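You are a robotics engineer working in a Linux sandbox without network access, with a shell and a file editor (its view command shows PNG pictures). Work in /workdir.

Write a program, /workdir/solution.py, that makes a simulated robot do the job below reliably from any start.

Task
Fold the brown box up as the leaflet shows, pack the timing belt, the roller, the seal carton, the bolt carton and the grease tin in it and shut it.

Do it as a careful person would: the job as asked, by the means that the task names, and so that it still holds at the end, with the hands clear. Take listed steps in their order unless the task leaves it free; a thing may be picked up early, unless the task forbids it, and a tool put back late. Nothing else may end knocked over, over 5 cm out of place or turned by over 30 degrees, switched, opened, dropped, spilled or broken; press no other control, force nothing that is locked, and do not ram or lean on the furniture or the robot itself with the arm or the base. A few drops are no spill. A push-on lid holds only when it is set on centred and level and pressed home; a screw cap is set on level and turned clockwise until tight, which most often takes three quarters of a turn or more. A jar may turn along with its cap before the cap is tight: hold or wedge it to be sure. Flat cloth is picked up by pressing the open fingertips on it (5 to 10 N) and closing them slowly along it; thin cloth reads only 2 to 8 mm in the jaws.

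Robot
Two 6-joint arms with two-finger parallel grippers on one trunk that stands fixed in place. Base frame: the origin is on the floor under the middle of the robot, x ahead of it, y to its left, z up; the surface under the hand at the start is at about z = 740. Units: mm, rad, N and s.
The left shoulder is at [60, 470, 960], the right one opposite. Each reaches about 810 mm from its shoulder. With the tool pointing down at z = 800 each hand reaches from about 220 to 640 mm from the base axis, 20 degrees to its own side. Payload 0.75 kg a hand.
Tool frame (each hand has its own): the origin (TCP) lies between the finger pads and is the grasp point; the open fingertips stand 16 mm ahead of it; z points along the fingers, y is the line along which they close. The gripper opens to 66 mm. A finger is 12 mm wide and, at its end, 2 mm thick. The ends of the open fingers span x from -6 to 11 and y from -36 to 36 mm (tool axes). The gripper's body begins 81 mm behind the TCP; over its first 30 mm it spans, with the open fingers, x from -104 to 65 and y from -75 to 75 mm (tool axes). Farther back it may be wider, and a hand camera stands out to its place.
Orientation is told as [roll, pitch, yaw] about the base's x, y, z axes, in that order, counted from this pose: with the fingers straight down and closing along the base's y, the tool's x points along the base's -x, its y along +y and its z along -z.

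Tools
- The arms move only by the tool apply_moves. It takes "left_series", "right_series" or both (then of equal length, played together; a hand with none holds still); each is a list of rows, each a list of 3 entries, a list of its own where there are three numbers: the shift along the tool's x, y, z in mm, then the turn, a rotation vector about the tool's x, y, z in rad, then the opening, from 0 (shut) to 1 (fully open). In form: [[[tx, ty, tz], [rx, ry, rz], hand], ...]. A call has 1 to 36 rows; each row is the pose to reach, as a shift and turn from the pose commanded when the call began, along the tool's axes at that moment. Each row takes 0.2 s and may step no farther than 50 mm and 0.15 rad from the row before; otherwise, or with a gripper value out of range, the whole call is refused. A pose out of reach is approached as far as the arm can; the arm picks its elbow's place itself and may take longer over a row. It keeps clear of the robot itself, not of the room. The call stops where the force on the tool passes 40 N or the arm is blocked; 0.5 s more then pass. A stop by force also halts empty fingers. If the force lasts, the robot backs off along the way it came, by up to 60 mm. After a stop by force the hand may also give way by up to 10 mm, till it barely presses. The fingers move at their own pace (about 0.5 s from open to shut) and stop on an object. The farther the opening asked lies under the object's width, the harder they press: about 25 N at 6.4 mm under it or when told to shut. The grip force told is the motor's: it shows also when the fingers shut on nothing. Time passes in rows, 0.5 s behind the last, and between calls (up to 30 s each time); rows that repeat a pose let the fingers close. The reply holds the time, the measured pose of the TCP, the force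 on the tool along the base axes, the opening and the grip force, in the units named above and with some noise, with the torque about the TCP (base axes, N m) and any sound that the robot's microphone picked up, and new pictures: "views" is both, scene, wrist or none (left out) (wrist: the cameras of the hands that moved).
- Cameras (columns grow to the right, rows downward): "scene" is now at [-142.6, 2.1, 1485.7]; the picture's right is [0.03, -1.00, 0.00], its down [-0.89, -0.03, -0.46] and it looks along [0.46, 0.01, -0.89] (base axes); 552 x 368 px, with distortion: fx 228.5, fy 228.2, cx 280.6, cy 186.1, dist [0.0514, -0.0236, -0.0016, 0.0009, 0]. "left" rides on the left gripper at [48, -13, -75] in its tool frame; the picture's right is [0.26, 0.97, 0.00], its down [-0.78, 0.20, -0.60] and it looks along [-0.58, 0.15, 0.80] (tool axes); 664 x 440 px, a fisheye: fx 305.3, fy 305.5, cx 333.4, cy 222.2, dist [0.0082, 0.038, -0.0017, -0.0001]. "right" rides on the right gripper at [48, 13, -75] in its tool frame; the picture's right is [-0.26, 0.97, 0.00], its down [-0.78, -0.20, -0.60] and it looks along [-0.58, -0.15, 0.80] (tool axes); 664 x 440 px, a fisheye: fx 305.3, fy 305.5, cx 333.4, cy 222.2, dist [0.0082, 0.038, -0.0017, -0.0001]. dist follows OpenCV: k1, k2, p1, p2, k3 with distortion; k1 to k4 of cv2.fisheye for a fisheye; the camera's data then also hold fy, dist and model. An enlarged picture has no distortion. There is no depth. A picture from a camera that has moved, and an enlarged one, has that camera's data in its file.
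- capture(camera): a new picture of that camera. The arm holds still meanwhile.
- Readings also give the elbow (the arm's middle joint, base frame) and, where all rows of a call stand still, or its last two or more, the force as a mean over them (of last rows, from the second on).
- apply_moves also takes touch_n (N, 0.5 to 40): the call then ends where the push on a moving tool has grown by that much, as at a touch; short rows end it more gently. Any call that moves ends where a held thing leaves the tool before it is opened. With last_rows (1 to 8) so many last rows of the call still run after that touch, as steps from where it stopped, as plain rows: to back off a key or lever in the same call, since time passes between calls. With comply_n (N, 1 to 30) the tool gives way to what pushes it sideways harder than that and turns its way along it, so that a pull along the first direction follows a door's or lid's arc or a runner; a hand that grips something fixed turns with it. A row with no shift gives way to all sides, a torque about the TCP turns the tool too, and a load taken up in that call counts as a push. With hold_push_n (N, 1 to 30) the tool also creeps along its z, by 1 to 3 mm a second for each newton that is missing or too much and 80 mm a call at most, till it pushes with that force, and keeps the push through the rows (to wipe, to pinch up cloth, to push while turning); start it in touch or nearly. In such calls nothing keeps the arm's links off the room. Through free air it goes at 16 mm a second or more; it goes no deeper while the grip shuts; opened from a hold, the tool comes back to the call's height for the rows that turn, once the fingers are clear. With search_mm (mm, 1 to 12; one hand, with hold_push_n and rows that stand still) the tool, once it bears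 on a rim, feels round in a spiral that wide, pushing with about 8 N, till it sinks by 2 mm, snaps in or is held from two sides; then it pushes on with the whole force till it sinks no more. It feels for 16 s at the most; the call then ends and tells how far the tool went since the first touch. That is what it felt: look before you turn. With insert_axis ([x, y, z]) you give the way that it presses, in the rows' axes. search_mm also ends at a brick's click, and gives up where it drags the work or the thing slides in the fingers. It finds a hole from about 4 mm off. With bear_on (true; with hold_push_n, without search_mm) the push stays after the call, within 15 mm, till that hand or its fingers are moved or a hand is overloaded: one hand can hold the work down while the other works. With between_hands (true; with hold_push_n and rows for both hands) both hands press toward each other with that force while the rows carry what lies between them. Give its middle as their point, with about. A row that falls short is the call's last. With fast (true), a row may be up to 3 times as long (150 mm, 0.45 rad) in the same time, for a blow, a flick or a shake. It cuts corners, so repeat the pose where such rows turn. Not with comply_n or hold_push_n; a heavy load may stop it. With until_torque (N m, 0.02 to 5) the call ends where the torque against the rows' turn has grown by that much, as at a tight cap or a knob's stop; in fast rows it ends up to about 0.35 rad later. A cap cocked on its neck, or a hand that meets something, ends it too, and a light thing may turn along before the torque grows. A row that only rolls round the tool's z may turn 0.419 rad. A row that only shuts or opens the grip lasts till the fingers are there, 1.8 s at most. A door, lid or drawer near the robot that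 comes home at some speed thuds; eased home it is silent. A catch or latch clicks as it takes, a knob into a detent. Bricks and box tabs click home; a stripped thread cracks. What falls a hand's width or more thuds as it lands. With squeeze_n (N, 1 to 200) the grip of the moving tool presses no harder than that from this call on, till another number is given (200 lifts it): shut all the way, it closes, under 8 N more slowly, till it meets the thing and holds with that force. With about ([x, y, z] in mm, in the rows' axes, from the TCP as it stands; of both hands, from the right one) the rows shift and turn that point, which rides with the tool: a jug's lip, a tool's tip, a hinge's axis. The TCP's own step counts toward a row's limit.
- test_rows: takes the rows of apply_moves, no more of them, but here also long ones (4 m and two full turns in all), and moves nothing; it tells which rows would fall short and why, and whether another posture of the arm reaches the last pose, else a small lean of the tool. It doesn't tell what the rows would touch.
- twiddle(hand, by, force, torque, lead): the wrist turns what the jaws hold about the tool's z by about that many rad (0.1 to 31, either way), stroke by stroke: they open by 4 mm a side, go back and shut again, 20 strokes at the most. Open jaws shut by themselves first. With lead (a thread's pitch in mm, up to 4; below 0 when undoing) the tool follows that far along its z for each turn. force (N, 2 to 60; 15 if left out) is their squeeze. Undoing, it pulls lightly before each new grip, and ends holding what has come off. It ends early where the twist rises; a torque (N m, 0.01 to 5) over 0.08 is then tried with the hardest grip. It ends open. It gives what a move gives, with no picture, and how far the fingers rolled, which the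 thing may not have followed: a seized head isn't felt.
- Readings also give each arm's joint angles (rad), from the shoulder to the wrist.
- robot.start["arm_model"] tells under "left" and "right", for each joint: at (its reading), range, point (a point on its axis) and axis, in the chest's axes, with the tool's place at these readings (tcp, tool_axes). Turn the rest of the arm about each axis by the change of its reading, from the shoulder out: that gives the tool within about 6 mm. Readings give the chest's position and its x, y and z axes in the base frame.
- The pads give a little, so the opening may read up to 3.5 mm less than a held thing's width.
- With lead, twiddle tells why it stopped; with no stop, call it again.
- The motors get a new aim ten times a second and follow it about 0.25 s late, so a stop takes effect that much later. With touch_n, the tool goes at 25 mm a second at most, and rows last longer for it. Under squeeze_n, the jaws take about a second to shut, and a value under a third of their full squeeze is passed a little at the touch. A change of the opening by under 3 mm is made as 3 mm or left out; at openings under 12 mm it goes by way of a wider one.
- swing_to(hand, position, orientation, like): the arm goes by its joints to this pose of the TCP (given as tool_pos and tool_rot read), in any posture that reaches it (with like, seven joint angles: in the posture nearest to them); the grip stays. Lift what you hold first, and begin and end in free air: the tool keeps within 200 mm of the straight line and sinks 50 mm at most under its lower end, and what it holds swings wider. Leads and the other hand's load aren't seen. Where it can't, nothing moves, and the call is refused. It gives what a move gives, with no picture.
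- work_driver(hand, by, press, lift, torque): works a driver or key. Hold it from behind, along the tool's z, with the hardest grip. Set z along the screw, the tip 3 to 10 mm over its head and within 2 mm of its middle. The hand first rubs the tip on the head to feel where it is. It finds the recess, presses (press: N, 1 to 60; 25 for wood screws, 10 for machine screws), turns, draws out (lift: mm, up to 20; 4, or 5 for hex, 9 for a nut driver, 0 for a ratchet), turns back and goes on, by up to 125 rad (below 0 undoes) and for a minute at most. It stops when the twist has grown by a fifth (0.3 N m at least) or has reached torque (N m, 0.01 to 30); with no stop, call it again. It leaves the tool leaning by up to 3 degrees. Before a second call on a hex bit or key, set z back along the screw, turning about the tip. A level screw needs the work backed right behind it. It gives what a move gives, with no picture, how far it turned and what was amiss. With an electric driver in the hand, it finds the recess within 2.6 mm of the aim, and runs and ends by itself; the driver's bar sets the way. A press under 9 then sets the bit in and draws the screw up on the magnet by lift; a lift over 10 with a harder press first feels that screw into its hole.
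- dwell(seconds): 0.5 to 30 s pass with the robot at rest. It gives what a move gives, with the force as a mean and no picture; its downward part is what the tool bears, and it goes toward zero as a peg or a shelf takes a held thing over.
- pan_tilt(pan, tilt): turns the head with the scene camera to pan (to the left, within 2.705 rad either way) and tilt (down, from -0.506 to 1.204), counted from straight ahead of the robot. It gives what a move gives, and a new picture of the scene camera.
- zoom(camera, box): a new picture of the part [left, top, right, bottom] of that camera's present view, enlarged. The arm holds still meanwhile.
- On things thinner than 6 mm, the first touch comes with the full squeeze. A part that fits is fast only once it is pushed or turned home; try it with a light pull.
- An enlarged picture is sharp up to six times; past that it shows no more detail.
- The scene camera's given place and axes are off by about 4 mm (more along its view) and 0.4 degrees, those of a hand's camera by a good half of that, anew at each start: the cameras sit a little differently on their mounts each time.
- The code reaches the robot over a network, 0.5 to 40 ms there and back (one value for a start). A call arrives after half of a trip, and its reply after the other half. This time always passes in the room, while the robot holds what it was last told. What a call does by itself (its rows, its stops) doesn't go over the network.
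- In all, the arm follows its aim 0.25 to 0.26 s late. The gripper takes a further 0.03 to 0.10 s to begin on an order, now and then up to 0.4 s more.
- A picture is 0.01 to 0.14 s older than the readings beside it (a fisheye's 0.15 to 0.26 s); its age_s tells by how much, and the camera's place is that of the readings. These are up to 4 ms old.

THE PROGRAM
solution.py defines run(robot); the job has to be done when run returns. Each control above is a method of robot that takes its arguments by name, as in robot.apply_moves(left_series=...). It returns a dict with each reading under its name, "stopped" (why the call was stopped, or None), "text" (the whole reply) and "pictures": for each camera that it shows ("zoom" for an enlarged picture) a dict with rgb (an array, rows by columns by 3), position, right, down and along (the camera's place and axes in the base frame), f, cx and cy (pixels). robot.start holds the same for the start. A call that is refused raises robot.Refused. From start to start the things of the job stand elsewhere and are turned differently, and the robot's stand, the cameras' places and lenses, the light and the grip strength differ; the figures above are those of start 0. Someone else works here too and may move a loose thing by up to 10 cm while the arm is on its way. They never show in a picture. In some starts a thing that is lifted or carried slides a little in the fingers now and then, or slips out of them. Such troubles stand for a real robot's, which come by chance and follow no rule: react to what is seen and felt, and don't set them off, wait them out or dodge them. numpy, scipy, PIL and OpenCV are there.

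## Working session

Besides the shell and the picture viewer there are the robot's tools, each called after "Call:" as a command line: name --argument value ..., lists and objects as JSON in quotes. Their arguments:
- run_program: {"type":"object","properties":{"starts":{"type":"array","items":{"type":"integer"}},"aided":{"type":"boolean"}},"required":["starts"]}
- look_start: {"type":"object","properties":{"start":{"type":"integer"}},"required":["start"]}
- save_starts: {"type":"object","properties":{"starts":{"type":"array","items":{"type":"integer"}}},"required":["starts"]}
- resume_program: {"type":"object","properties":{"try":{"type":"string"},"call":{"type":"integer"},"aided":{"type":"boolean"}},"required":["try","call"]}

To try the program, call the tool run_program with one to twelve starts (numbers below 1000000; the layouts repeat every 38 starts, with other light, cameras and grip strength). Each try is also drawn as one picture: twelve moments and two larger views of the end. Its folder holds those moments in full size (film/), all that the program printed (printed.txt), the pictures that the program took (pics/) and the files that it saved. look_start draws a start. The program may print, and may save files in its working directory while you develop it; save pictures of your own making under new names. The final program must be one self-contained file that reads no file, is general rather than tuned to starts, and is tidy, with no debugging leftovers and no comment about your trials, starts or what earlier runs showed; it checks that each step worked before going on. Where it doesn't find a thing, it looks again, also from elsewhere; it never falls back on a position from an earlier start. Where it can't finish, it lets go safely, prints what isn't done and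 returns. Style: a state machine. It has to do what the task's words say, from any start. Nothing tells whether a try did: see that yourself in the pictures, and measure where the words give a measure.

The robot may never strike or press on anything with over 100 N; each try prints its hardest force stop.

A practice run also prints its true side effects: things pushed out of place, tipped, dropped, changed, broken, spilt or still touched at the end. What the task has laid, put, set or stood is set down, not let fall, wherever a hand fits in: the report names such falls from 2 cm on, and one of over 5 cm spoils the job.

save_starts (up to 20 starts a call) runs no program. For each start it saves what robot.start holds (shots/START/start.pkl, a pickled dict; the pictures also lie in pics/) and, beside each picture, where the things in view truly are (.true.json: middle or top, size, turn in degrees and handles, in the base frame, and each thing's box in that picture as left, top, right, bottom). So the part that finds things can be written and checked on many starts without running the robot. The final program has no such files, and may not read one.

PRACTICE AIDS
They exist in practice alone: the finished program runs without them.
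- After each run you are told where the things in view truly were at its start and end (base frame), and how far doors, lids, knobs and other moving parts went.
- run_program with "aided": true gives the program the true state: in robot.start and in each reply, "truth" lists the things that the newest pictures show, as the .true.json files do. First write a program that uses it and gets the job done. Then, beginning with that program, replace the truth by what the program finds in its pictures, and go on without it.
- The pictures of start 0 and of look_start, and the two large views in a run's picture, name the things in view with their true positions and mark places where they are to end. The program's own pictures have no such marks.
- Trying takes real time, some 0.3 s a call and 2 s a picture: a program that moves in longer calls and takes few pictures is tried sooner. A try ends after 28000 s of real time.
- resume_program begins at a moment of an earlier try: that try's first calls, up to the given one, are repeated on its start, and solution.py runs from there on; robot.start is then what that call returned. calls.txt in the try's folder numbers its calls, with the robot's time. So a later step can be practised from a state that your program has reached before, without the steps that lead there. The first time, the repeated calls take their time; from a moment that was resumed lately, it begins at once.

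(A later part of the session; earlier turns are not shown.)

Call:
run_program --starts '[116,117,118,119,120,121,122,123,124,125,126,127]' --aided false

```text
start 116: the program ran to its end; ended at 1746 s after 914 calls; force stops 1, the hardest at 40 N; side effects: none; picture: runs/154_start116/film.png
truly, at the start (base frame, mm): brown box middle [449.0, -161.0, 741.0], turned 22.0 degrees; timing belt middle [586.0, -441.0, 753.0], turned 124.0 degrees; brown box inside top [449.0, -160.0, 743.0], turned 22.0 degrees; roller middle [352.0, -389.0, 753.0], turned 175.0 degrees; seal carton middle [553.0, 197.0, 751.0], turned -159.0 degrees; bolt carton middle [350.0, 249.0, 752.0], turned -121.0 degrees; grease tin middle [645.0, 351.0, 752.0], turned 112.0 degrees; brown box wall top middle [503.0, -294.0, 741.0], turned to -0.0 degrees (shut 90.0, open 0.0); brown box front wall middle [492.0, -269.0, 741.0], turned to -0.0 degrees (shut 90.0, open 0.0); brown box left front ear middle [377.0, -317.0, 741.0], turned to -0.0 degrees (shut 90.0, open 0.0); brown box inner wall middle [513.0, -319.0, 741.0], turned to 0.0 degrees (shut 90.0, open 0.0); brown box left side middle [333.0, -208.0, 741.0], turned to 0.0 degrees (shut 90.0, open 0.0); brown box right front ear middle [610.0, -224.0, 741.0], turned to -0.0 degrees (shut 90.0, open 0.0); brown box right side middle [566.0, -115.0, 741.0], turned to 0.0 degrees (shut 90.0, open 0.0); brown box left lid wing middle [257.0, 9.0, 741.0], turned to 0.0 degrees (shut 90.0, open 0.0); brown box lid middle [365.0, 49.0, 741.0], turned to 0.0 degrees (shut 90.0, open 0.0)
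truly, at the end (base frame, mm): brown box middle [382.0, -21.0, 741.0], turned 0.0 degrees; brown box inside top [382.0, -19.0, 743.0], turned 0.0 degrees; roller middle [449.0, -47.0, 756.0], turned -7.0 degrees; seal carton middle [388.0, 14.0, 754.0], turned -90.0 degrees; bolt carton middle [385.0, -50.0, 755.0], turned 91.0 degrees; grease tin middle [446.0, 18.0, 755.0], turned 142.0 degrees; vice jaw middle [283.0, -830.0, 950.0], slid to -0.0 (shut 0.0, open 80.0); vice screw bar middle [208.0, -830.0, 926.0], turned to -0.0 degrees (shut 0.0, open 200.0); scrap tray middle [525.0, 660.0, 753.0], turned -90.0 degrees
truly, parts that move: brown box wall top turns from 90 (shut) to 0 (open) degrees: -0 at the start, -0 to 97.5 on the way, 93.9 at the end; brown box front wall turns from 90 (shut) to 0 (open) degrees: -0 at the start, -1 to 90.6 on the way, 89.4 at the end; brown box left front ear turns from 90 (shut) to 0 (open) degrees: -0 at the start, -71.1 to 156.7 on the way, 89.6 at the end; brown box inner wall turns from 90 (shut) to 0 (open) degrees: 0 at the start, 0 to 109.7 on the way, 85.3 at the end; brown box left side turns from 90 (shut) to 0 (open) degrees: 0 at the start, 0 to 158.6 on the way, 89.7 at the end; brown box right front ear turns from 90 (shut) to 0 (open) degrees: -0 at the start, -74.2 to 146.5 on the way, 89.6 at the end; brown box right side turns from 90 (shut) to 0 (open) degrees: 0 at the start, 0 to 159.7 on the way, 89.7 at the end; brown box left lid wing turns from 90 (shut) to 0 (open) degrees: 0 at the start, 0 to 160.6 on the way, 89.5 at the end
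Failed to raise the far side: a move was stopped: stopped in row 2 (right hand): the force on the tool passed its limit at 40 N (the readings are from after the stop); the commanded pose is now the measured one.
The box is folded, packed and shut.

start 117: the program ran to its end; ended at 1813 s after 961 calls; force stops 0; side effects: none; picture: runs/154_start117/film.png
truly, at the start (base frame, mm): brown box middle [471.0, -46.0, 741.0], turned -5.0 degrees; timing belt middle [647.0, -276.0, 753.0], turned -160.0 degrees; brown box inside top [471.0, -44.0, 743.0], turned -5.0 degrees; roller middle [495.0, -353.0, 753.0], turned -121.0 degrees; seal carton middle [696.0, 361.0, 751.0], turned 65.0 degrees; bolt carton middle [570.0, 406.0, 752.0], turned -100.0 degrees; grease tin middle [358.0, 323.0, 752.0], turned 149.0 degrees; brown box left side middle [346.0, -35.0, 741.0], turned to 0.0 degrees (shut 90.0, open 0.0); brown box left front ear middle [336.0, -152.0, 741.0], turned to -0.0 degrees (shut 90.0, open 0.0); brown box left lid wing middle [375.0, 193.0, 741.0], turned to 0.0 degrees (shut 90.0, open 0.0); brown box front wall middle [461.0, -161.0, 741.0], turned to -0.0 degrees (shut 90.0, open 0.0); brown box wall top middle [459.0, -188.0, 741.0], turned to -0.0 degrees (shut 90.0, open 0.0); brown box left back ear middle [355.0, 80.0, 741.0], turned to 0.0 degrees (shut 90.0, open 0.0); brown box lid middle [490.0, 180.0, 741.0], turned to 0.0 degrees (shut 90.0, open 0.0); brown box inner wall middle [456.0, -215.0, 741.0], turned to 0.0 degrees (shut 90.0, open 0.0); brown box lid flap middle [499.0, 286.0, 741.0], turned to 0.0 degrees (shut 90.0, open 0.0)
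truly, at the end (base frame, mm): brown box middle [373.0, -24.0, 741.0], turned -1.0 degrees; brown box inside top [373.0, -22.0, 743.0], turned -1.0 degrees; grease tin middle [434.0, 12.0, 755.0], turned -2.0 degrees; vice jaw middle [283.0, -730.0, 950.0], slid to -0.0 (shut 0.0, open 80.0); vice screw bar middle [208.0, -730.0, 926.0], turned to -0.0 degrees (shut 0.0, open 200.0)
truly, parts that move: brown box left side turns from 90 (shut) to 0 (open) degrees: 0 at the start, 0 to 159.7 on the way, 89.3 at the end; brown box left front ear turns from 90 (shut) to 0 (open) degrees: -0 at the start, -74.5 to 150.5 on the way, 89.6 at the end; brown box left lid wing turns from 90 (shut) to 0 (open) degrees: 0 at the start, 0 to 161.3 on the way, 88.7 at the end; brown box front wall turns from 90 (shut) to 0 (open) degrees: -0 at the start, -0.2 to 90.6 on the way, 89.4 at the end; brown box wall top turns from 90 (shut) to 0 (open) degrees: -0 at the start, -0.1 to 94.1 on the way, 90.9 at the end; brown box left back ear turns from 90 (shut) to 0 (open) degrees: 0 at the start, -74.4 to 158.4 on the way, 89.4 at the end; brown box lid turns from 90 (shut) to 0 (open) degrees: 0 at the start, -0.3 to 92.9 on the way, 92.9 at the end; brown box inner wall turns from 90 (shut) to 0 (open) degrees: 0 at the start, 0 to 134.1 on the way, 88.3 at the end
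Failed to raise the far side: the grease tin is not in the fingers.
Failed to pack the bolt carton: a part slipped out of the fingers.
The box is folded, packed and shut.

start 118: the program ran to its end; ended at 1752 s after 920 calls; force stops 0; side effects: none; picture: runs/154_start118/film.png
truly, at the start (base frame, mm): brown box middle [346.0, -86.0, 741.0], turned -11.0 degrees; timing belt middle [657.0, -327.0, 753.0], turned -144.0 degrees; brown box inside top [346.0, -84.0, 743.0], turned -11.0 degrees; roller middle [399.0, -413.0, 753.0], turned -76.0 degrees; seal carton middle [380.0, 447.0, 751.0], turned 168.0 degrees; bolt carton middle [367.0, 325.0, 752.0], turned 3.0 degrees; grease tin middle [564.0, 351.0, 752.0], turned -109.0 degrees; brown box front wall middle [323.0, -200.0, 741.0], turned to -0.0 degrees (shut 90.0, open 0.0); brown box wall top middle [317.0, -226.0, 741.0], turned to -0.0 degrees (shut 90.0, open 0.0); brown box right front ear middle [445.0, -226.0, 741.0], turned to -0.0 degrees (shut 90.0, open 0.0); brown box inner wall middle [312.0, -253.0, 741.0], turned to 0.0 degrees (shut 90.0, open 0.0); brown box lid flap middle [412.0, 240.0, 741.0], turned to 0.0 degrees (shut 90.0, open 0.0); brown box right side middle [469.0, -111.0, 741.0], turned to 0.0 degrees (shut 90.0, open 0.0); brown box lid middle [391.0, 136.0, 741.0], turned to 0.0 degrees (shut 90.0, open 0.0); brown box left front ear middle [199.0, -176.0, 741.0], turned to -0.0 degrees (shut 90.0, open 0.0); brown box left lid wing middle [278.0, 162.0, 741.0], turned to 0.0 degrees (shut 90.0, open 0.0)
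truly, at the end (base frame, mm): brown box middle [389.0, -22.0, 741.0], turned 0.0 degrees; brown box inside top [389.0, -20.0, 743.0], turned 0.0 degrees; grease tin middle [454.0, 16.0, 755.0], turned 23.0 degrees; vice jaw middle [233.0, -780.0, 950.0], slid to -0.0 (shut 0.0, open 80.0); vice screw bar middle [158.0, -780.0, 926.0], turned to -0.0 degrees (shut 0.0, open 200.0); scrap tray middle [475.0, 710.0, 753.0], turned -90.0 degrees
truly, parts that move: brown box front wall turns from 90 (shut) to 0 (open) degrees: -0 at the start, -0.2 to 90.6 on the way, 89.4 at the end; brown box wall top turns from 90 (shut) to 0 (open) degrees: -0 at the start, -0 to 98.5 on the way, 93.8 at the end; brown box right front ear turns from 90 (shut) to 0 (open) degrees: -0 at the start, -74.9 to 159.3 on the way, 89.6 at the end; brown box inner wall turns from 90 (shut) to 0 (open) degrees: 0 at the start, -1.4 to 109.9 on the way, 85.3 at the end; brown box lid flap turns from 90 (shut) to 0 (open) degrees: 0 at the start, 0 to 109.3 on the way, 86.8 at the end; brown box right side turns from 90 (shut) to 0 (open) degrees: 0 at the start, 0 to 159.9 on the way, 89.7 at the end; brown box lid turns from 90 (shut) to 0 (open) degrees: 0 at the start, -0.3 to 92.8 on the way, 92.8 at the end; brown box left front ear turns from 90 (shut) to 0 (open) degrees: -0 at the start, -66.4 to 146.6 on the way, 89.6 at the end
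Failed to pack the timing belt: the timing belt is not where it was.
Failed to pack the grease tin: the grease tin is not in the fingers.
The box is folded, packed and shut.

start 119: the program ran to its end; ended at 1972 s after 1045 calls; force stops 0; side effects: none; picture: runs/154_start119/film.png
truly, at the start (base frame, mm): brown box middle [308.0, -122.0, 741.0], turned 1.0 degrees; timing belt middle [408.0, -385.0, 753.0], turned -127.0 degrees; brown box inside top [308.0, -120.0, 743.0], turned 1.0 degrees; roller middle [512.0, -302.0, 753.0], turned -93.0 degrees; seal carton middle [299.0, 355.0, 751.0], turned -32.0 degrees; bolt carton middle [604.0, 267.0, 752.0], turned -135.0 degrees; grease tin middle [457.0, 260.0, 752.0], turned -174.0 degrees; brown box right lid wing middle [420.0, 109.0, 741.0], turned to 0.0 degrees (shut 90.0, open 0.0); brown box lid flap middle [303.0, 210.0, 741.0], turned to 0.0 degrees (shut 90.0, open 0.0); brown box lid middle [304.0, 104.0, 741.0], turned to 0.0 degrees (shut 90.0, open 0.0); brown box right side middle [433.0, -120.0, 741.0], turned to 0.0 degrees (shut 90.0, open 0.0); brown box front wall middle [309.0, -238.0, 741.0], turned to -0.0 degrees (shut 90.0, open 0.0); brown box back wall middle [306.0, -6.0, 741.0], turned to -0.0 degrees (shut 90.0, open 0.0); brown box wall top middle [310.0, -265.0, 741.0], turned to -0.0 degrees (shut 90.0, open 0.0); brown box left side middle [182.0, -124.0, 741.0], turned to 0.0 degrees (shut 90.0, open 0.0); brown box right back ear middle [431.0, -5.0, 741.0], turned to 0.0 degrees (shut 90.0, open 0.0)
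truly, at the end (base frame, mm): brown box middle [381.0, -25.0, 741.0], turned -1.0 degrees; brown box inside top [381.0, -23.0, 743.0], turned -1.0 degrees; grease tin middle [447.0, 11.0, 755.0], turned 7.0 degrees; vice jaw middle [133.0, -780.0, 950.0], slid to -0.0 (shut 0.0, open 80.0); scrap tray middle [375.0, 710.0, 753.0], turned -90.0 degrees
truly, parts that move: brown box right lid wing turns from 90 (shut) to 0 (open) degrees: 0 at the start, 0 to 161.2 on the way, 93.1 at the end; brown box lid flap turns from 90 (shut) to 0 (open) degrees: 0 at the start, 0 to 109.7 on the way, 86.8 at the end; brown box lid turns from 90 (shut) to 0 (open) degrees: 0 at the start, -0.3 to 92.8 on the way, 92.8 at the end; brown box right side turns from 90 (shut) to 0 (open) degrees: 0 at the start, 0 to 160.5 on the way, 89.6 at the end; brown box front wall turns from 90 (shut) to 0 (open) degrees: -0 at the start, -0.5 to 90.6 on the way, 89.4 at the end; brown box back wall turns from 90 (shut) to 0 (open) degrees: -0 at the start, -0.2 to 90.5 on the way, 87.4 at the end; brown box wall top turns from 90 (shut) to 0 (open) degrees: -0 at the start, -0 to 97.4 on the way, 93.6 at the end; brown box left side turns from 90 (shut) to 0 (open) degrees: 0 at the start, 0 to 158.4 on the way, 89.6 at the end
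The box is folded, packed and shut.

start 120: the program ran to its end; ended at 1788 s after 951 calls; force stops 0; side effects: none; picture: runs/154_start120/film.png
truly, at the start (base frame, mm): brown box middle [462.0, -27.0, 741.0], turned 11.0 degrees; timing belt middle [616.0, -285.0, 753.0], turned 109.0 degrees; brown box inside top [462.0, -25.0, 743.0], turned 11.0 degrees; roller middle [327.0, -289.0, 753.0], turned 152.0 degrees; seal carton middle [422.0, 463.0, 751.0], turned -150.0 degrees; bolt carton middle [667.0, 390.0, 752.0], turned -57.0 degrees; grease tin middle [524.0, 447.0, 752.0], turned 102.0 degrees; brown box left lid wing middle [305.0, 177.0, 741.0], turned to 0.0 degrees (shut 90.0, open 0.0); brown box lid middle [419.0, 196.0, 741.0], turned to 0.0 degrees (shut 90.0, open 0.0); brown box lid flap middle [400.0, 300.0, 741.0], turned to 0.0 degrees (shut 90.0, open 0.0); brown box back wall middle [440.0, 87.0, 741.0], turned to -0.0 degrees (shut 90.0, open 0.0); brown box left back ear middle [317.0, 63.0, 741.0], turned to 0.0 degrees (shut 90.0, open 0.0); brown box right lid wing middle [533.0, 220.0, 741.0], turned to 0.0 degrees (shut 90.0, open 0.0); brown box right back ear middle [564.0, 110.0, 741.0], turned to 0.0 degrees (shut 90.0, open 0.0); brown box left side middle [338.0, -50.0, 741.0], turned to 0.0 degrees (shut 90.0, open 0.0); brown box left front ear middle [361.0, -166.0, 741.0], turned to -0.0 degrees (shut 90.0, open 0.0)
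truly, at the end (base frame, mm): brown box middle [382.0, -25.0, 741.0], turned 0.0 degrees; brown box inside top [382.0, -24.0, 743.0], turned 0.0 degrees; grease tin middle [445.0, 12.0, 755.0], turned -140.0 degrees; vice jaw middle [283.0, -680.0, 950.0], slid to -0.0 (shut 0.0, open 80.0); vice screw bar middle [208.0, -680.0, 926.0], turned to -0.0 degrees (shut 0.0, open 200.0)
truly, parts that move: brown box left lid wing turns from 90 (shut) to 0 (open) degrees: 0 at the start, 0 to 158.6 on the way, 89.3 at the end; brown box lid turns from 90 (shut) to 0 (open) degrees: 0 at the start, -0.3 to 93 on the way, 93 at the end; brown box lid flap turns from 90 (shut) to 0 (open) degrees: 0 at the start, 0 to 110.4 on the way, 86.6 at the end; brown box back wall turns from 90 (shut) to 0 (open) degrees: -0 at the start, -0.2 to 90.5 on the way, 87.4 at the end; brown box left back ear turns from 90 (shut) to 0 (open) degrees: 0 at the start, -76.9 to 160.1 on the way, 89.4 at the end; brown box right lid wing turns from 90 (shut) to 0 (open) degrees: 0 at the start, 0 to 162.2 on the way, 87.8 at the end; brown box right back ear turns from 90 (shut) to 0 (open) degrees: 0 at the start, -75.7 to 158.3 on the way, 89.4 at the end; brown box left side turns from 90 (shut) to 0 (open) degrees: 0 at the start, 0 to 160.4 on the way, 89.7 at the end
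The box is folded, packed and shut.

start 121: the program ran to its end; ended at 1691 s after 924 calls; force stops 0; side effects: none; picture: runs/154_start121/film.png
truly, at the start (base frame, mm): brown box middle [349.0, -81.0, 741.0], turned 11.0 degrees; timing belt middle [383.0, -401.0, 753.0], turned 156.0 degrees; brown box inside top [348.0, -79.0, 743.0], turned 11.0 degrees; roller middle [521.0, -365.0, 753.0], turned -140.0 degrees; seal carton middle [497.0, 331.0, 751.0], turned 178.0 degrees; bolt carton middle [639.0, 281.0, 752.0], turned -27.0 degrees; grease tin middle [379.0, 334.0, 752.0], turned 161.0 degrees; brown box lid middle [306.0, 141.0, 741.0], turned to 0.0 degrees (shut 90.0, open 0.0); brown box front wall middle [370.0, -195.0, 741.0], turned to -0.0 degrees (shut 90.0, open 0.0); brown box left side middle [225.0, -104.0, 741.0], turned to 0.0 degrees (shut 90.0, open 0.0); brown box wall top middle [376.0, -221.0, 741.0], turned to -0.0 degrees (shut 90.0, open 0.0); brown box right lid wing middle [419.0, 166.0, 741.0], turned to 0.0 degrees (shut 90.0, open 0.0); brown box left front ear middle [247.0, -220.0, 741.0], turned to -0.0 degrees (shut 90.0, open 0.0); brown box back wall middle [327.0, 33.0, 741.0], turned to -0.0 degrees (shut 90.0, open 0.0); brown box inner wall middle [381.0, -248.0, 741.0], turned to 0.0 degrees (shut 90.0, open 0.0); brown box lid flap middle [286.0, 246.0, 741.0], turned to 0.0 degrees (shut 90.0, open 0.0)
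truly, at the end (base frame, mm): brown box middle [381.0, -25.0, 741.0], turned -1.0 degrees; brown box inside top [381.0, -23.0, 743.0], turned -1.0 degrees; grease tin middle [444.0, 14.0, 755.0], turned -19.0 degrees; vice jaw middle [183.0, -780.0, 950.0], slid to -0.0 (shut 0.0, open 80.0); vice screw bar middle [108.0, -780.0, 926.0], turned to -0.0 degrees (shut 0.0, open 200.0); scrap tray middle [425.0, 710.0, 753.0], turned -90.0 degrees
truly, parts that move: brown box lid turns from 90 (shut) to 0 (open) degrees: 0 at the start, -0.3 to 92.8 on the way, 92.8 at the end; brown box front wall turns from 90 (shut) to 0 (open) degrees: -0 at the start, -0.2 to 90.6 on the way, 89.4 at the end; brown box left side turns from 90 (shut) to 0 (open) degrees: 0 at the start, 0 to 157.2 on the way, 89.7 at the end; brown box wall top turns from 90 (shut) to 0 (open) degrees: -0 at the start, -0 to 97.4 on the way, 94.2 at the end; brown box right lid wing turns from 90 (shut) to 0 (open) degrees: 0 at the start, 0 to 159 on the way, 87.8 at the end; brown box left front ear turns from 90 (shut) to 0 (open) degrees: -0 at the start, -66.8 to 147.5 on the way, 89.6 at the end; brown box back wall turns from 90 (shut) to 0 (open) degrees: -0 at the start, -0.2 to 90.5 on the way, 87.3 at the end; brown box inner wall turns from 90 (shut) to 0 (open) degrees: 0 at the start, 0 to 109.3 on the way, 84.9 at the end
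The box is folded, packed and shut.

start 122: the program ran to its end; ended at 1734 s after 904 calls; force stops 0; side effects: none; picture: runs/154_start122/film.png
truly, at the start (base frame, mm): brown box middle [440.0, -30.0, 741.0], turned 21.0 degrees; timing belt middle [651.0, -291.0, 753.0], turned 123.0 degrees; brown box inside top [439.0, -29.0, 743.0], turned 21.0 degrees; roller middle [338.0, -336.0, 753.0], turned 136.0 degrees; seal carton middle [571.0, 374.0, 751.0], turned -51.0 degrees; bolt carton middle [411.0, 435.0, 752.0], turned -66.0 degrees; grease tin middle [702.0, 471.0, 752.0], turned 134.0 degrees; brown box left side middle [322.0, -75.0, 741.0], turned to 0.0 degrees (shut 90.0, open 0.0); brown box left front ear middle [364.0, -185.0, 741.0], turned to -0.0 degrees (shut 90.0, open 0.0); brown box right lid wing middle [467.0, 225.0, 741.0], turned to 0.0 degrees (shut 90.0, open 0.0); brown box lid flap middle [323.0, 281.0, 741.0], turned to 0.0 degrees (shut 90.0, open 0.0); brown box front wall middle [481.0, -139.0, 741.0], turned to -0.0 degrees (shut 90.0, open 0.0); brown box lid middle [360.0, 181.0, 741.0], turned to 0.0 degrees (shut 90.0, open 0.0); brown box left back ear middle [282.0, 33.0, 741.0], turned to 0.0 degrees (shut 90.0, open 0.0); brown box wall top middle [490.0, -164.0, 741.0], turned to -0.0 degrees (shut 90.0, open 0.0); brown box inner wall middle [500.0, -190.0, 741.0], turned to 0.0 degrees (shut 90.0, open 0.0)
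truly, at the end (base frame, mm): brown box middle [382.0, -17.0, 741.0], turned -1.0 degrees; brown box inside top [382.0, -15.0, 743.0], turned -1.0 degrees; grease tin middle [441.0, 20.0, 755.0], turned 133.0 degrees; vice jaw middle [283.0, -680.0, 950.0], slid to -0.0 (shut 0.0, open 80.0); vice screw bar middle [208.0, -680.0, 926.0], turned to -0.0 degrees (shut 0.0, open 200.0)
truly, parts that move: brown box left side turns from 90 (shut) to 0 (open) degrees: 0 at the start, 0 to 159.5 on the way, 89.6 at the end; brown box left front ear turns from 90 (shut) to 0 (open) degrees: -0 at the start, -73.9 to 150 on the way, 89.6 at the end; brown box right lid wing turns from 90 (shut) to 0 (open) degrees: 0 at the start, 0 to 165 on the way, 90.7 at the end; brown box lid flap turns from 90 (shut) to 0 (open) degrees: 0 at the start, 0 to 112.8 on the way, 86.7 at the end; brown box front wall turns from 90 (shut) to 0 (open) degrees: -0 at the start, -0.2 to 90.6 on the way, 89.4 at the end; brown box lid turns from 90 (shut) to 0 (open) degrees: 0 at the start, -0.4 to 92.9 on the way, 92.9 at the end; brown box left back ear turns from 90 (shut) to 0 (open) degrees: 0 at the start, -73.9 to 158.7 on the way, 89.4 at the end; brown box wall top turns from 90 (shut) to 0 (open) degrees: -0 at the start, -0 to 97.6 on the way, 93.2 at the end
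The box is folded, packed and shut.

start 123: the program ran to its end; ended at 1884 s after 1024 calls; force stops 0; side effects: none; picture: runs/154_start123/film.png
truly, at the start (base frame, mm): brown box middle [424.0, -45.0, 741.0], turned 24.0 degrees; timing belt middle [679.0, -362.0, 753.0], turned 136.0 degrees; brown box inside top [423.0, -44.0, 743.0], turned 24.0 degrees; roller middle [486.0, -381.0, 753.0], turned 6.0 degrees; seal carton middle [325.0, 376.0, 751.0], turned -63.0 degrees; bolt carton middle [467.0, 343.0, 752.0], turned -101.0 degrees; grease tin middle [560.0, 255.0, 752.0], turned -109.0 degrees; brown box lid middle [332.0, 162.0, 741.0], turned to -0.0 degrees (shut 90.0, open 0.0); brown box right lid wing middle [437.0, 212.0, 741.0], turned to 0.0 degrees (shut 90.0, open 0.0); brown box lid flap middle [289.0, 259.0, 741.0], turned to 0.0 degrees (shut 90.0, open 0.0); brown box back wall middle [377.0, 61.0, 741.0], turned to -0.0 degrees (shut 90.0, open 0.0); brown box left side middle [309.0, -96.0, 741.0], turned to 0.0 degrees (shut 90.0, open 0.0); brown box left front ear middle [357.0, -203.0, 741.0], turned to -0.0 degrees (shut 90.0, open 0.0); brown box right back ear middle [492.0, 111.0, 741.0], turned to 0.0 degrees (shut 90.0, open 0.0); brown box left lid wing middle [225.0, 118.0, 741.0], turned to 0.0 degrees (shut 90.0, open 0.0); brown box front wall middle [471.0, -151.0, 741.0], turned to -0.0 degrees (shut 90.0, open 0.0)
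truly, at the end (base frame, mm): brown box middle [388.0, -18.0, 741.0], turned 1.0 degrees; brown box inside top [388.0, -17.0, 743.0], turned 1.0 degrees; grease tin middle [452.0, 18.0, 755.0], turned 11.0 degrees; vice jaw middle [283.0, -780.0, 950.0], slid to -0.0 (shut 0.0, open 80.0); vice screw bar middle [208.0, -780.0, 926.0], turned to -0.0 degrees (shut 0.0, open 200.0); scrap tray middle [525.0, 710.0, 753.0], turned -90.0 degrees
truly, parts that move: brown box lid turns from 90 (shut) to 0 (open) degrees: -0 at the start, -0.5 to 92.8 on the way, 92.8 at the end; brown box right lid wing turns from 90 (shut) to 0 (open) degrees: 0 at the start, 0 to 162.4 on the way, 92.9 at the end; brown box lid flap turns from 90 (shut) to 0 (open) degrees: 0 at the start, 0 to 109.6 on the way, 86.8 at the end; brown box back wall turns from 90 (shut) to 0 (open) degrees: -0 at the start, -0.2 to 90.5 on the way, 87.4 at the end; brown box left side turns from 90 (shut) to 0 (open) degrees: 0 at the start, 0 to 158.3 on the way, 89.6 at the end; brown box left front ear turns from 90 (shut) to 0 (open) degrees: -0 at the start, -69 to 144.5 on the way, 89.6 at the end; brown box right back ear turns from 90 (shut) to 0 (open) degrees: 0 at the start, -75 to 157.5 on the way, 89.4 at the end; brown box left lid wing turns from 90 (shut) to 0 (open) degrees: 0 at the start, 0 to 157.2 on the way, 89.1 at the end
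Failed to raise the far side: the roller is not in the fingers.
The box is folded, packed and shut.

start 124: the program ran to its end; ended at 1682 s after 903 calls; force stops 0; side effects: none; picture: runs/154_start124/film.png
truly, at the start (base frame, mm): brown box middle [361.0, -129.0, 741.0], turned -1.0 degrees; timing belt middle [648.0, -448.0, 753.0], turned -67.0 degrees; brown box inside top [361.0, -127.0, 743.0], turned -1.0 degrees; roller middle [395.0, -496.0, 753.0], turned -18.0 degrees; seal carton middle [543.0, 185.0, 751.0], turned -55.0 degrees; bolt carton middle [401.0, 294.0, 752.0], turned -42.0 degrees; grease tin middle [700.0, 180.0, 752.0], turned 137.0 degrees; brown box lid middle [366.0, 97.0, 741.0], turned to 0.0 degrees (shut 90.0, open 0.0); brown box wall top middle [357.0, -272.0, 741.0], turned to -0.0 degrees (shut 90.0, open 0.0); brown box front wall middle [358.0, -245.0, 741.0], turned to -0.0 degrees (shut 90.0, open 0.0); brown box inner wall middle [357.0, -299.0, 741.0], turned to 0.0 degrees (shut 90.0, open 0.0); brown box right lid wing middle [482.0, 98.0, 741.0], turned to 0.0 degrees (shut 90.0, open 0.0); brown box lid flap middle [369.0, 203.0, 741.0], turned to 0.0 degrees (shut 90.0, open 0.0); brown box back wall middle [364.0, -13.0, 741.0], turned to -0.0 degrees (shut 90.0, open 0.0); brown box left front ear middle [232.0, -243.0, 741.0], turned to -0.0 degrees (shut 90.0, open 0.0); brown box right back ear middle [489.0, -17.0, 741.0], turned to 0.0 degrees (shut 90.0, open 0.0)
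truly, at the end (base frame, mm): brown box middle [380.0, -21.0, 741.0], turned -1.0 degrees; brown box inside top [380.0, -19.0, 743.0], turned -1.0 degrees; grease tin middle [441.0, 15.0, 755.0], turned 166.0 degrees; scrap tray middle [425.0, 610.0, 753.0], turned -90.0 degrees; vice jaw middle [183.0, -880.0, 950.0], slid to -0.0 (shut 0.0, open 80.0)
truly, parts that move: brown box lid turns from 90 (shut) to 0 (open) degrees: 0 at the start, -0.3 to 90.1 on the way, 90.1 at the end; brown box wall top turns from 90 (shut) to 0 (open) degrees: -0 at the start, -0 to 91.8 on the way, 88 at the end; brown box front wall turns from 90 (shut) to 0 (open) degrees: -0 at the start, -1.2 to 90.7 on the way, 89.4 at the end; brown box inner wall turns from 90 (shut) to 0 (open) degrees: 0 at the start, 0 to 134 on the way, 91.2 at the end; brown box right lid wing turns from 90 (shut) to 0 (open) degrees: 0 at the start, 0 to 163.6 on the way, 88 at the end; brown box lid flap turns from 90 (shut) to 0 (open) degrees: 0 at the start, 0 to 111.3 on the way, 90.1 at the end; brown box back wall turns from 90 (shut) to 0 (open) degrees: -0 at the start, -0.2 to 90.5 on the way, 90 at the end; brown box left front ear turns from 90 (shut) to 0 (open) degrees: -0 at the start, -68.5 to 143.5 on the way, 89.6 at the end
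The box is folded, packed and shut.

start 125: the program ran to its end; ended at 1846 s after 969 calls; force stops 0; side effects: none; picture: runs/154_start125/film.png
truly, at the start (base frame, mm): brown box middle [477.0, -79.0, 741.0], turned 27.0 degrees; timing belt middle [700.0, -286.0, 753.0], turned 37.0 degrees; brown box inside top [476.0, -78.0, 743.0], turned 27.0 degrees; roller middle [428.0, -304.0, 753.0], turned 153.0 degrees; seal carton middle [526.0, 370.0, 751.0], turned -70.0 degrees; bolt carton middle [550.0, 467.0, 752.0], turned -25.0 degrees; grease tin middle [599.0, 281.0, 752.0], turned 30.0 degrees; brown box right lid wing middle [476.0, 178.0, 741.0], turned to 0.0 degrees (shut 90.0, open 0.0); brown box lid flap middle [327.0, 217.0, 741.0], turned to 0.0 degrees (shut 90.0, open 0.0); brown box lid middle [375.0, 122.0, 741.0], turned to 0.0 degrees (shut 90.0, open 0.0); brown box right back ear middle [537.0, 80.0, 741.0], turned to 0.0 degrees (shut 90.0, open 0.0); brown box left back ear middle [313.0, -33.0, 741.0], turned to 0.0 degrees (shut 90.0, open 0.0); brown box left side middle [365.0, -136.0, 741.0], turned to 0.0 degrees (shut 90.0, open 0.0); brown box back wall middle [425.0, 24.0, 741.0], turned to -0.0 degrees (shut 90.0, open 0.0); brown box left lid wing middle [270.0, 73.0, 741.0], turned to 0.0 degrees (shut 90.0, open 0.0); brown box left front ear middle [418.0, -241.0, 741.0], turned to -0.0 degrees (shut 90.0, open 0.0)
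truly, at the end (base frame, mm): brown box middle [383.0, -28.0, 741.0], turned 0.0 degrees; brown box inside top [383.0, -26.0, 743.0], turned 0.0 degrees; grease tin middle [446.0, 8.0, 755.0], turned -149.0 degrees; vice jaw middle [283.0, -730.0, 950.0], slid to -0.0 (shut 0.0, open 80.0); vice screw bar middle [208.0, -730.0, 926.0], turned to -0.0 degrees (shut 0.0, open 200.0)
truly, parts that move: brown box right lid wing turns from 90 (shut) to 0 (open) degrees: 0 at the start, 0 to 163 on the way, 88.8 at the end; brown box lid flap turns from 90 (shut) to 0 (open) degrees: 0 at the start, 0 to 115.4 on the way, 86.8 at the end; brown box lid turns from 90 (shut) to 0 (open) degrees: 0 at the start, -0.3 to 92.7 on the way, 92.7 at the end; brown box right back ear turns from 90 (shut) to 0 (open) degrees: 0 at the start, -74.1 to 158.7 on the way, 89.4 at the end; brown box left back ear turns from 90 (shut) to 0 (open) degrees: 0 at the start, -69.7 to 155.2 on the way, 89.4 at the end; brown box left side turns from 90 (shut) to 0 (open) degrees: 0 at the start, 0 to 158.3 on the way, 89.5 at the end; brown box back wall turns from 90 (shut) to 0 (open) degrees: -0 at the start, -0.2 to 90.5 on the way, 87.3 at the end; brown box left lid wing turns from 90 (shut) to 0 (open) degrees: 0 at the start, 0 to 160.9 on the way, 89.4 at the end
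The box is folded, packed and shut.

start 126: the program ran to its end; ended at 1908 s after 1009 calls; force stops 1, the hardest at 40 N; side effects: none; picture: runs/154_start126/film.png
truly, at the start (base frame, mm): brown box middle [454.0, 13.0, 741.0], turned -14.0 degrees; timing belt middle [588.0, -365.0, 753.0], turned 180.0 degrees; brown box inside top [454.0, 14.0, 743.0], turned -14.0 degrees; roller middle [377.0, -352.0, 753.0], turned -171.0 degrees; seal carton middle [323.0, 458.0, 751.0], turned 128.0 degrees; bolt carton middle [749.0, 354.0, 752.0], turned -71.0 degrees; grease tin middle [671.0, 402.0, 752.0], turned 168.0 degrees; brown box left front ear middle [304.0, -71.0, 741.0], turned to -0.0 degrees (shut 90.0, open 0.0); brown box left side middle [332.0, 43.0, 741.0], turned to 0.0 degrees (shut 90.0, open 0.0); brown box front wall middle [426.0, -100.0, 741.0], turned to -0.0 degrees (shut 90.0, open 0.0); brown box wall top middle [420.0, -126.0, 741.0], turned to -0.0 degrees (shut 90.0, open 0.0); brown box inner wall middle [413.0, -153.0, 741.0], turned to 0.0 degrees (shut 90.0, open 0.0); scrap tray middle [525.0, 810.0, 753.0], turned -90.0 degrees; brown box left back ear middle [359.0, 154.0, 741.0], turned to 0.0 degrees (shut 90.0, open 0.0); brown box right front ear middle [548.0, -131.0, 741.0], turned to -0.0 degrees (shut 90.0, open 0.0); brown box back wall middle [481.0, 125.0, 741.0], turned to -0.0 degrees (shut 90.0, open 0.0)
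truly, at the end (base frame, mm): brown box middle [375.0, -22.0, 741.0], turned 0.0 degrees; timing belt middle [320.0, -13.0, 756.0], turned -90.0 degrees; brown box inside top [375.0, -20.0, 743.0], turned 0.0 degrees; roller middle [438.0, -50.0, 756.0], turned 10.0 degrees; seal carton middle [376.0, 18.0, 754.0], turned 0.0 degrees; bolt carton middle [379.0, -54.0, 755.0], turned -90.0 degrees; grease tin middle [437.0, 18.0, 755.0], turned -167.0 degrees; vice jaw middle [283.0, -680.0, 950.0], slid to -0.0 (shut 0.0, open 80.0); vice screw bar middle [208.0, -680.0, 926.0], turned to -0.0 degrees (shut 0.0, open 200.0)
truly, parts that move: brown box left front ear turns from 90 (shut) to 0 (open) degrees: -0 at the start, -71.5 to 146.7 on the way, 89.6 at the end; brown box left side turns from 90 (shut) to 0 (open) degrees: 0 at the start, 0 to 159 on the way, 89.7 at the end; brown box front wall turns from 90 (shut) to 0 (open) degrees: -0 at the start, -0.2 to 90.6 on the way, 89.4 at the end; brown box wall top turns from 90 (shut) to 0 (open) degrees: -0 at the start, -0 to 97.5 on the way, 93.9 at the end; brown box inner wall turns from 90 (shut) to 0 (open) degrees: 0 at the start, 0 to 109.8 on the way, 85.2 at the end; brown box left back ear turns from 90 (shut) to 0 (open) degrees: 0 at the start, -71.4 to 157.7 on the way, 89.4 at the end; brown box right front ear turns from 90 (shut) to 0 (open) degrees: -0 at the start, -77.3 to 144.6 on the way, 89.6 at the end; brown box back wall turns from 90 (shut) to 0 (open) degrees: -0 at the start, -0.2 to 90.5 on the way, 87.4 at the end
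Failed to raise the lid: a move was stopped: stopped in row 7 (right hand): the force on the tool passed its limit at 40 N (the readings are from after the stop); the commanded pose is now the measured one.
Failed to pack the timing belt: a part slipped out of the fingers.
Failed to pack the grease tin: the grease tin is not in the fingers.
The box is folded, packed and shut.

start 127: the program ran to its end; ended at 1731 s after 926 calls; force stops 0; side effects: none; picture: runs/154_start127/film.png
truly, at the start (base frame, mm): brown box middle [442.0, -35.0, 741.0], turned 11.0 degrees; timing belt middle [571.0, -476.0, 753.0], turned 46.0 degrees; brown box inside top [442.0, -33.0, 743.0], turned 11.0 degrees; roller middle [442.0, -368.0, 753.0], turned -108.0 degrees; seal carton middle [327.0, 391.0, 751.0], turned -64.0 degrees; bolt carton middle [462.0, 467.0, 752.0], turned 13.0 degrees; grease tin middle [612.0, 274.0, 752.0], turned -44.0 degrees; brown box front wall middle [465.0, -149.0, 741.0], turned to -0.0 degrees (shut 90.0, open 0.0); brown box left front ear middle [342.0, -175.0, 741.0], turned to -0.0 degrees (shut 90.0, open 0.0); brown box left side middle [319.0, -60.0, 741.0], turned to 0.0 degrees (shut 90.0, open 0.0); brown box wall top middle [470.0, -175.0, 741.0], turned to -0.0 degrees (shut 90.0, open 0.0); brown box inner wall middle [475.0, -202.0, 741.0], turned to 0.0 degrees (shut 90.0, open 0.0); brown box left lid wing middle [284.0, 167.0, 741.0], turned to 0.0 degrees (shut 90.0, open 0.0); brown box right front ear middle [588.0, -126.0, 741.0], turned to -0.0 degrees (shut 90.0, open 0.0); brown box left back ear middle [296.0, 53.0, 741.0], turned to 0.0 degrees (shut 90.0, open 0.0); brown box back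 wall middle [419.0, 78.0, 741.0], turned to -0.0 degrees (shut 90.0, open 0.0)
truly, at the end (base frame, mm): brown box middle [373.0, -31.0, 741.0], turned -1.0 degrees; timing belt middle [318.0, -23.0, 756.0], turned -92.0 degrees; brown box inside top [373.0, -29.0, 743.0], turned -1.0 degrees; roller middle [434.0, -62.0, 756.0], turned 73.0 degrees; seal carton middle [377.0, 6.0, 754.0], turned 179.0 degrees; bolt carton middle [373.0, -65.0, 755.0], turned 89.0 degrees; grease tin middle [436.0, 4.0, 755.0], turned 14.0 degrees; vice jaw middle [233.0, -780.0, 950.0], slid to -0.0 (shut 0.0, open 80.0); vice screw bar middle [158.0, -780.0, 926.0], turned to -0.0 degrees (shut 0.0, open 200.0); scrap tray middle [475.0, 710.0, 753.0], turned -90.0 degrees
truly, parts that move: brown box front wall turns from 90 (shut) to 0 (open) degrees: -0 at the start, -0.2 to 90.6 on the way, 89.4 at the end; brown box left front ear turns from 90 (shut) to 0 (open) degrees: -0 at the start, -69.1 to 145.4 on the way, 89.6 at the end; brown box left side turns from 90 (shut) to 0 (open) degrees: 0 at the start, 0 to 158.2 on the way, 89.6 at the end; brown box wall top turns from 90 (shut) to 0 (open) degrees: -0 at the start, -0 to 97.4 on the way, 93.4 at the end; brown box inner wall turns from 90 (shut) to 0 (open) degrees: 0 at the start, 0 to 109.8 on the way, 85.8 at the end; brown box left lid wing turns from 90 (shut) to 0 (open) degrees: 0 at the start, 0 to 158.8 on the way, 90 at the end; brown box right front ear turns from 90 (shut) to 0 (open) degrees: -0 at the start, -74.4 to 146.9 on the way, 89.6 at the end; brown box left back ear turns from 90 (shut) to 0 (open) degrees: 0 at the start, -69 to 158.7 on the way, 89.4 at the end
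The box is folded, packed and shut.
```

View /workdir/runs/154_start117/film.png

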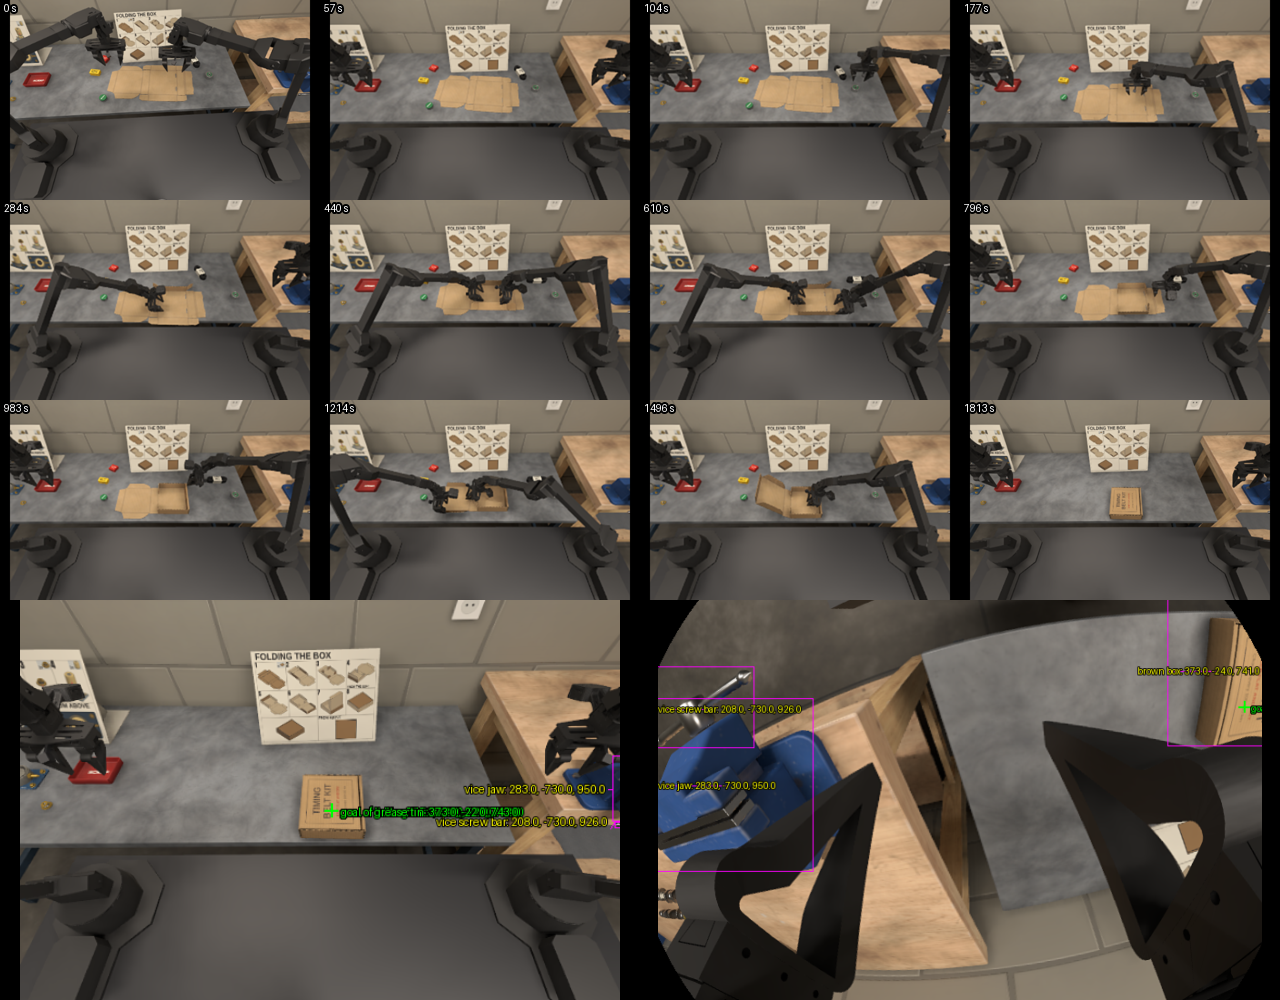

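View /workdir/runs/154_start126/film.png

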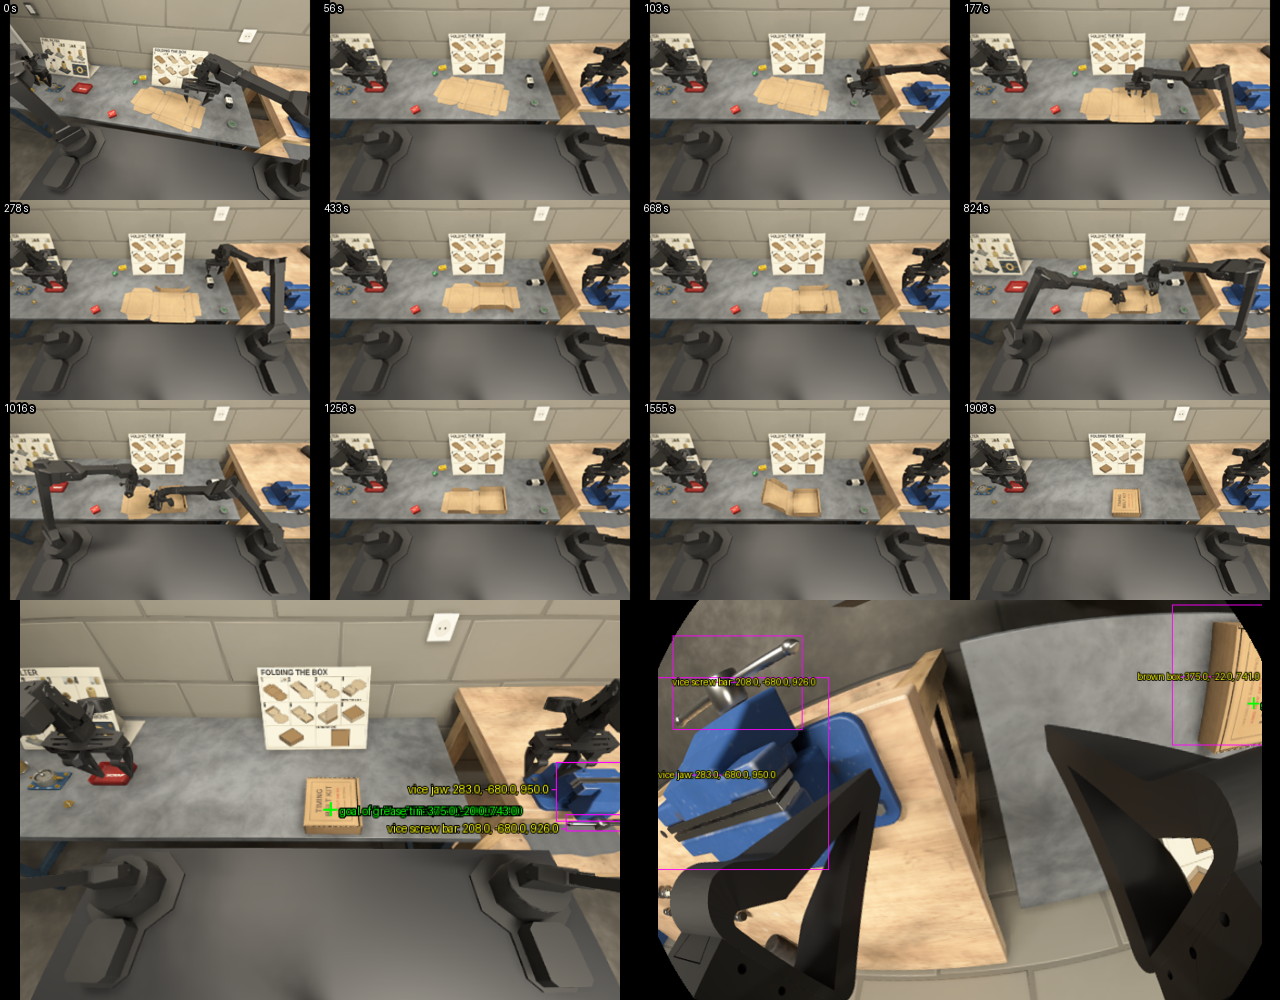

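```bash
cd /workdir && for s in 116 117 126; do echo "--- $s"; cat runs/154_start$s/printed.txt | cut -c1-200 | tail -20; done; grep -c "" runs/154_start117/calls.txt; ls runs/154_start117 | head
```

```text
--- 116
Failed to raise the far side: a move was stopped: stopped in row 2 (right hand): the force on the tool passed its limit at 40 N (the readings are from after the stop); the commanded pose is now the me
The box is folded, packed and shut.
--- 117
Failed to raise the far side: the grease tin is not in the fingers.
Failed to pack the bolt carton: a part slipped out of the fingers.
The box is folded, packed and shut.
--- 126
Failed to raise the lid: a move was stopped: stopped in row 7 (right hand): the force on the tool passed its limit at 40 N (the readings are from after the stop); the commanded pose is now the measure
Failed to pack the timing belt: a part slipped out of the fingers.
Failed to pack the grease tin: the grease tin is not in the fingers.
The box is folded, packed and shut.
961
calls.txt
film
film.png
pics
printed.txt
solution.py
```

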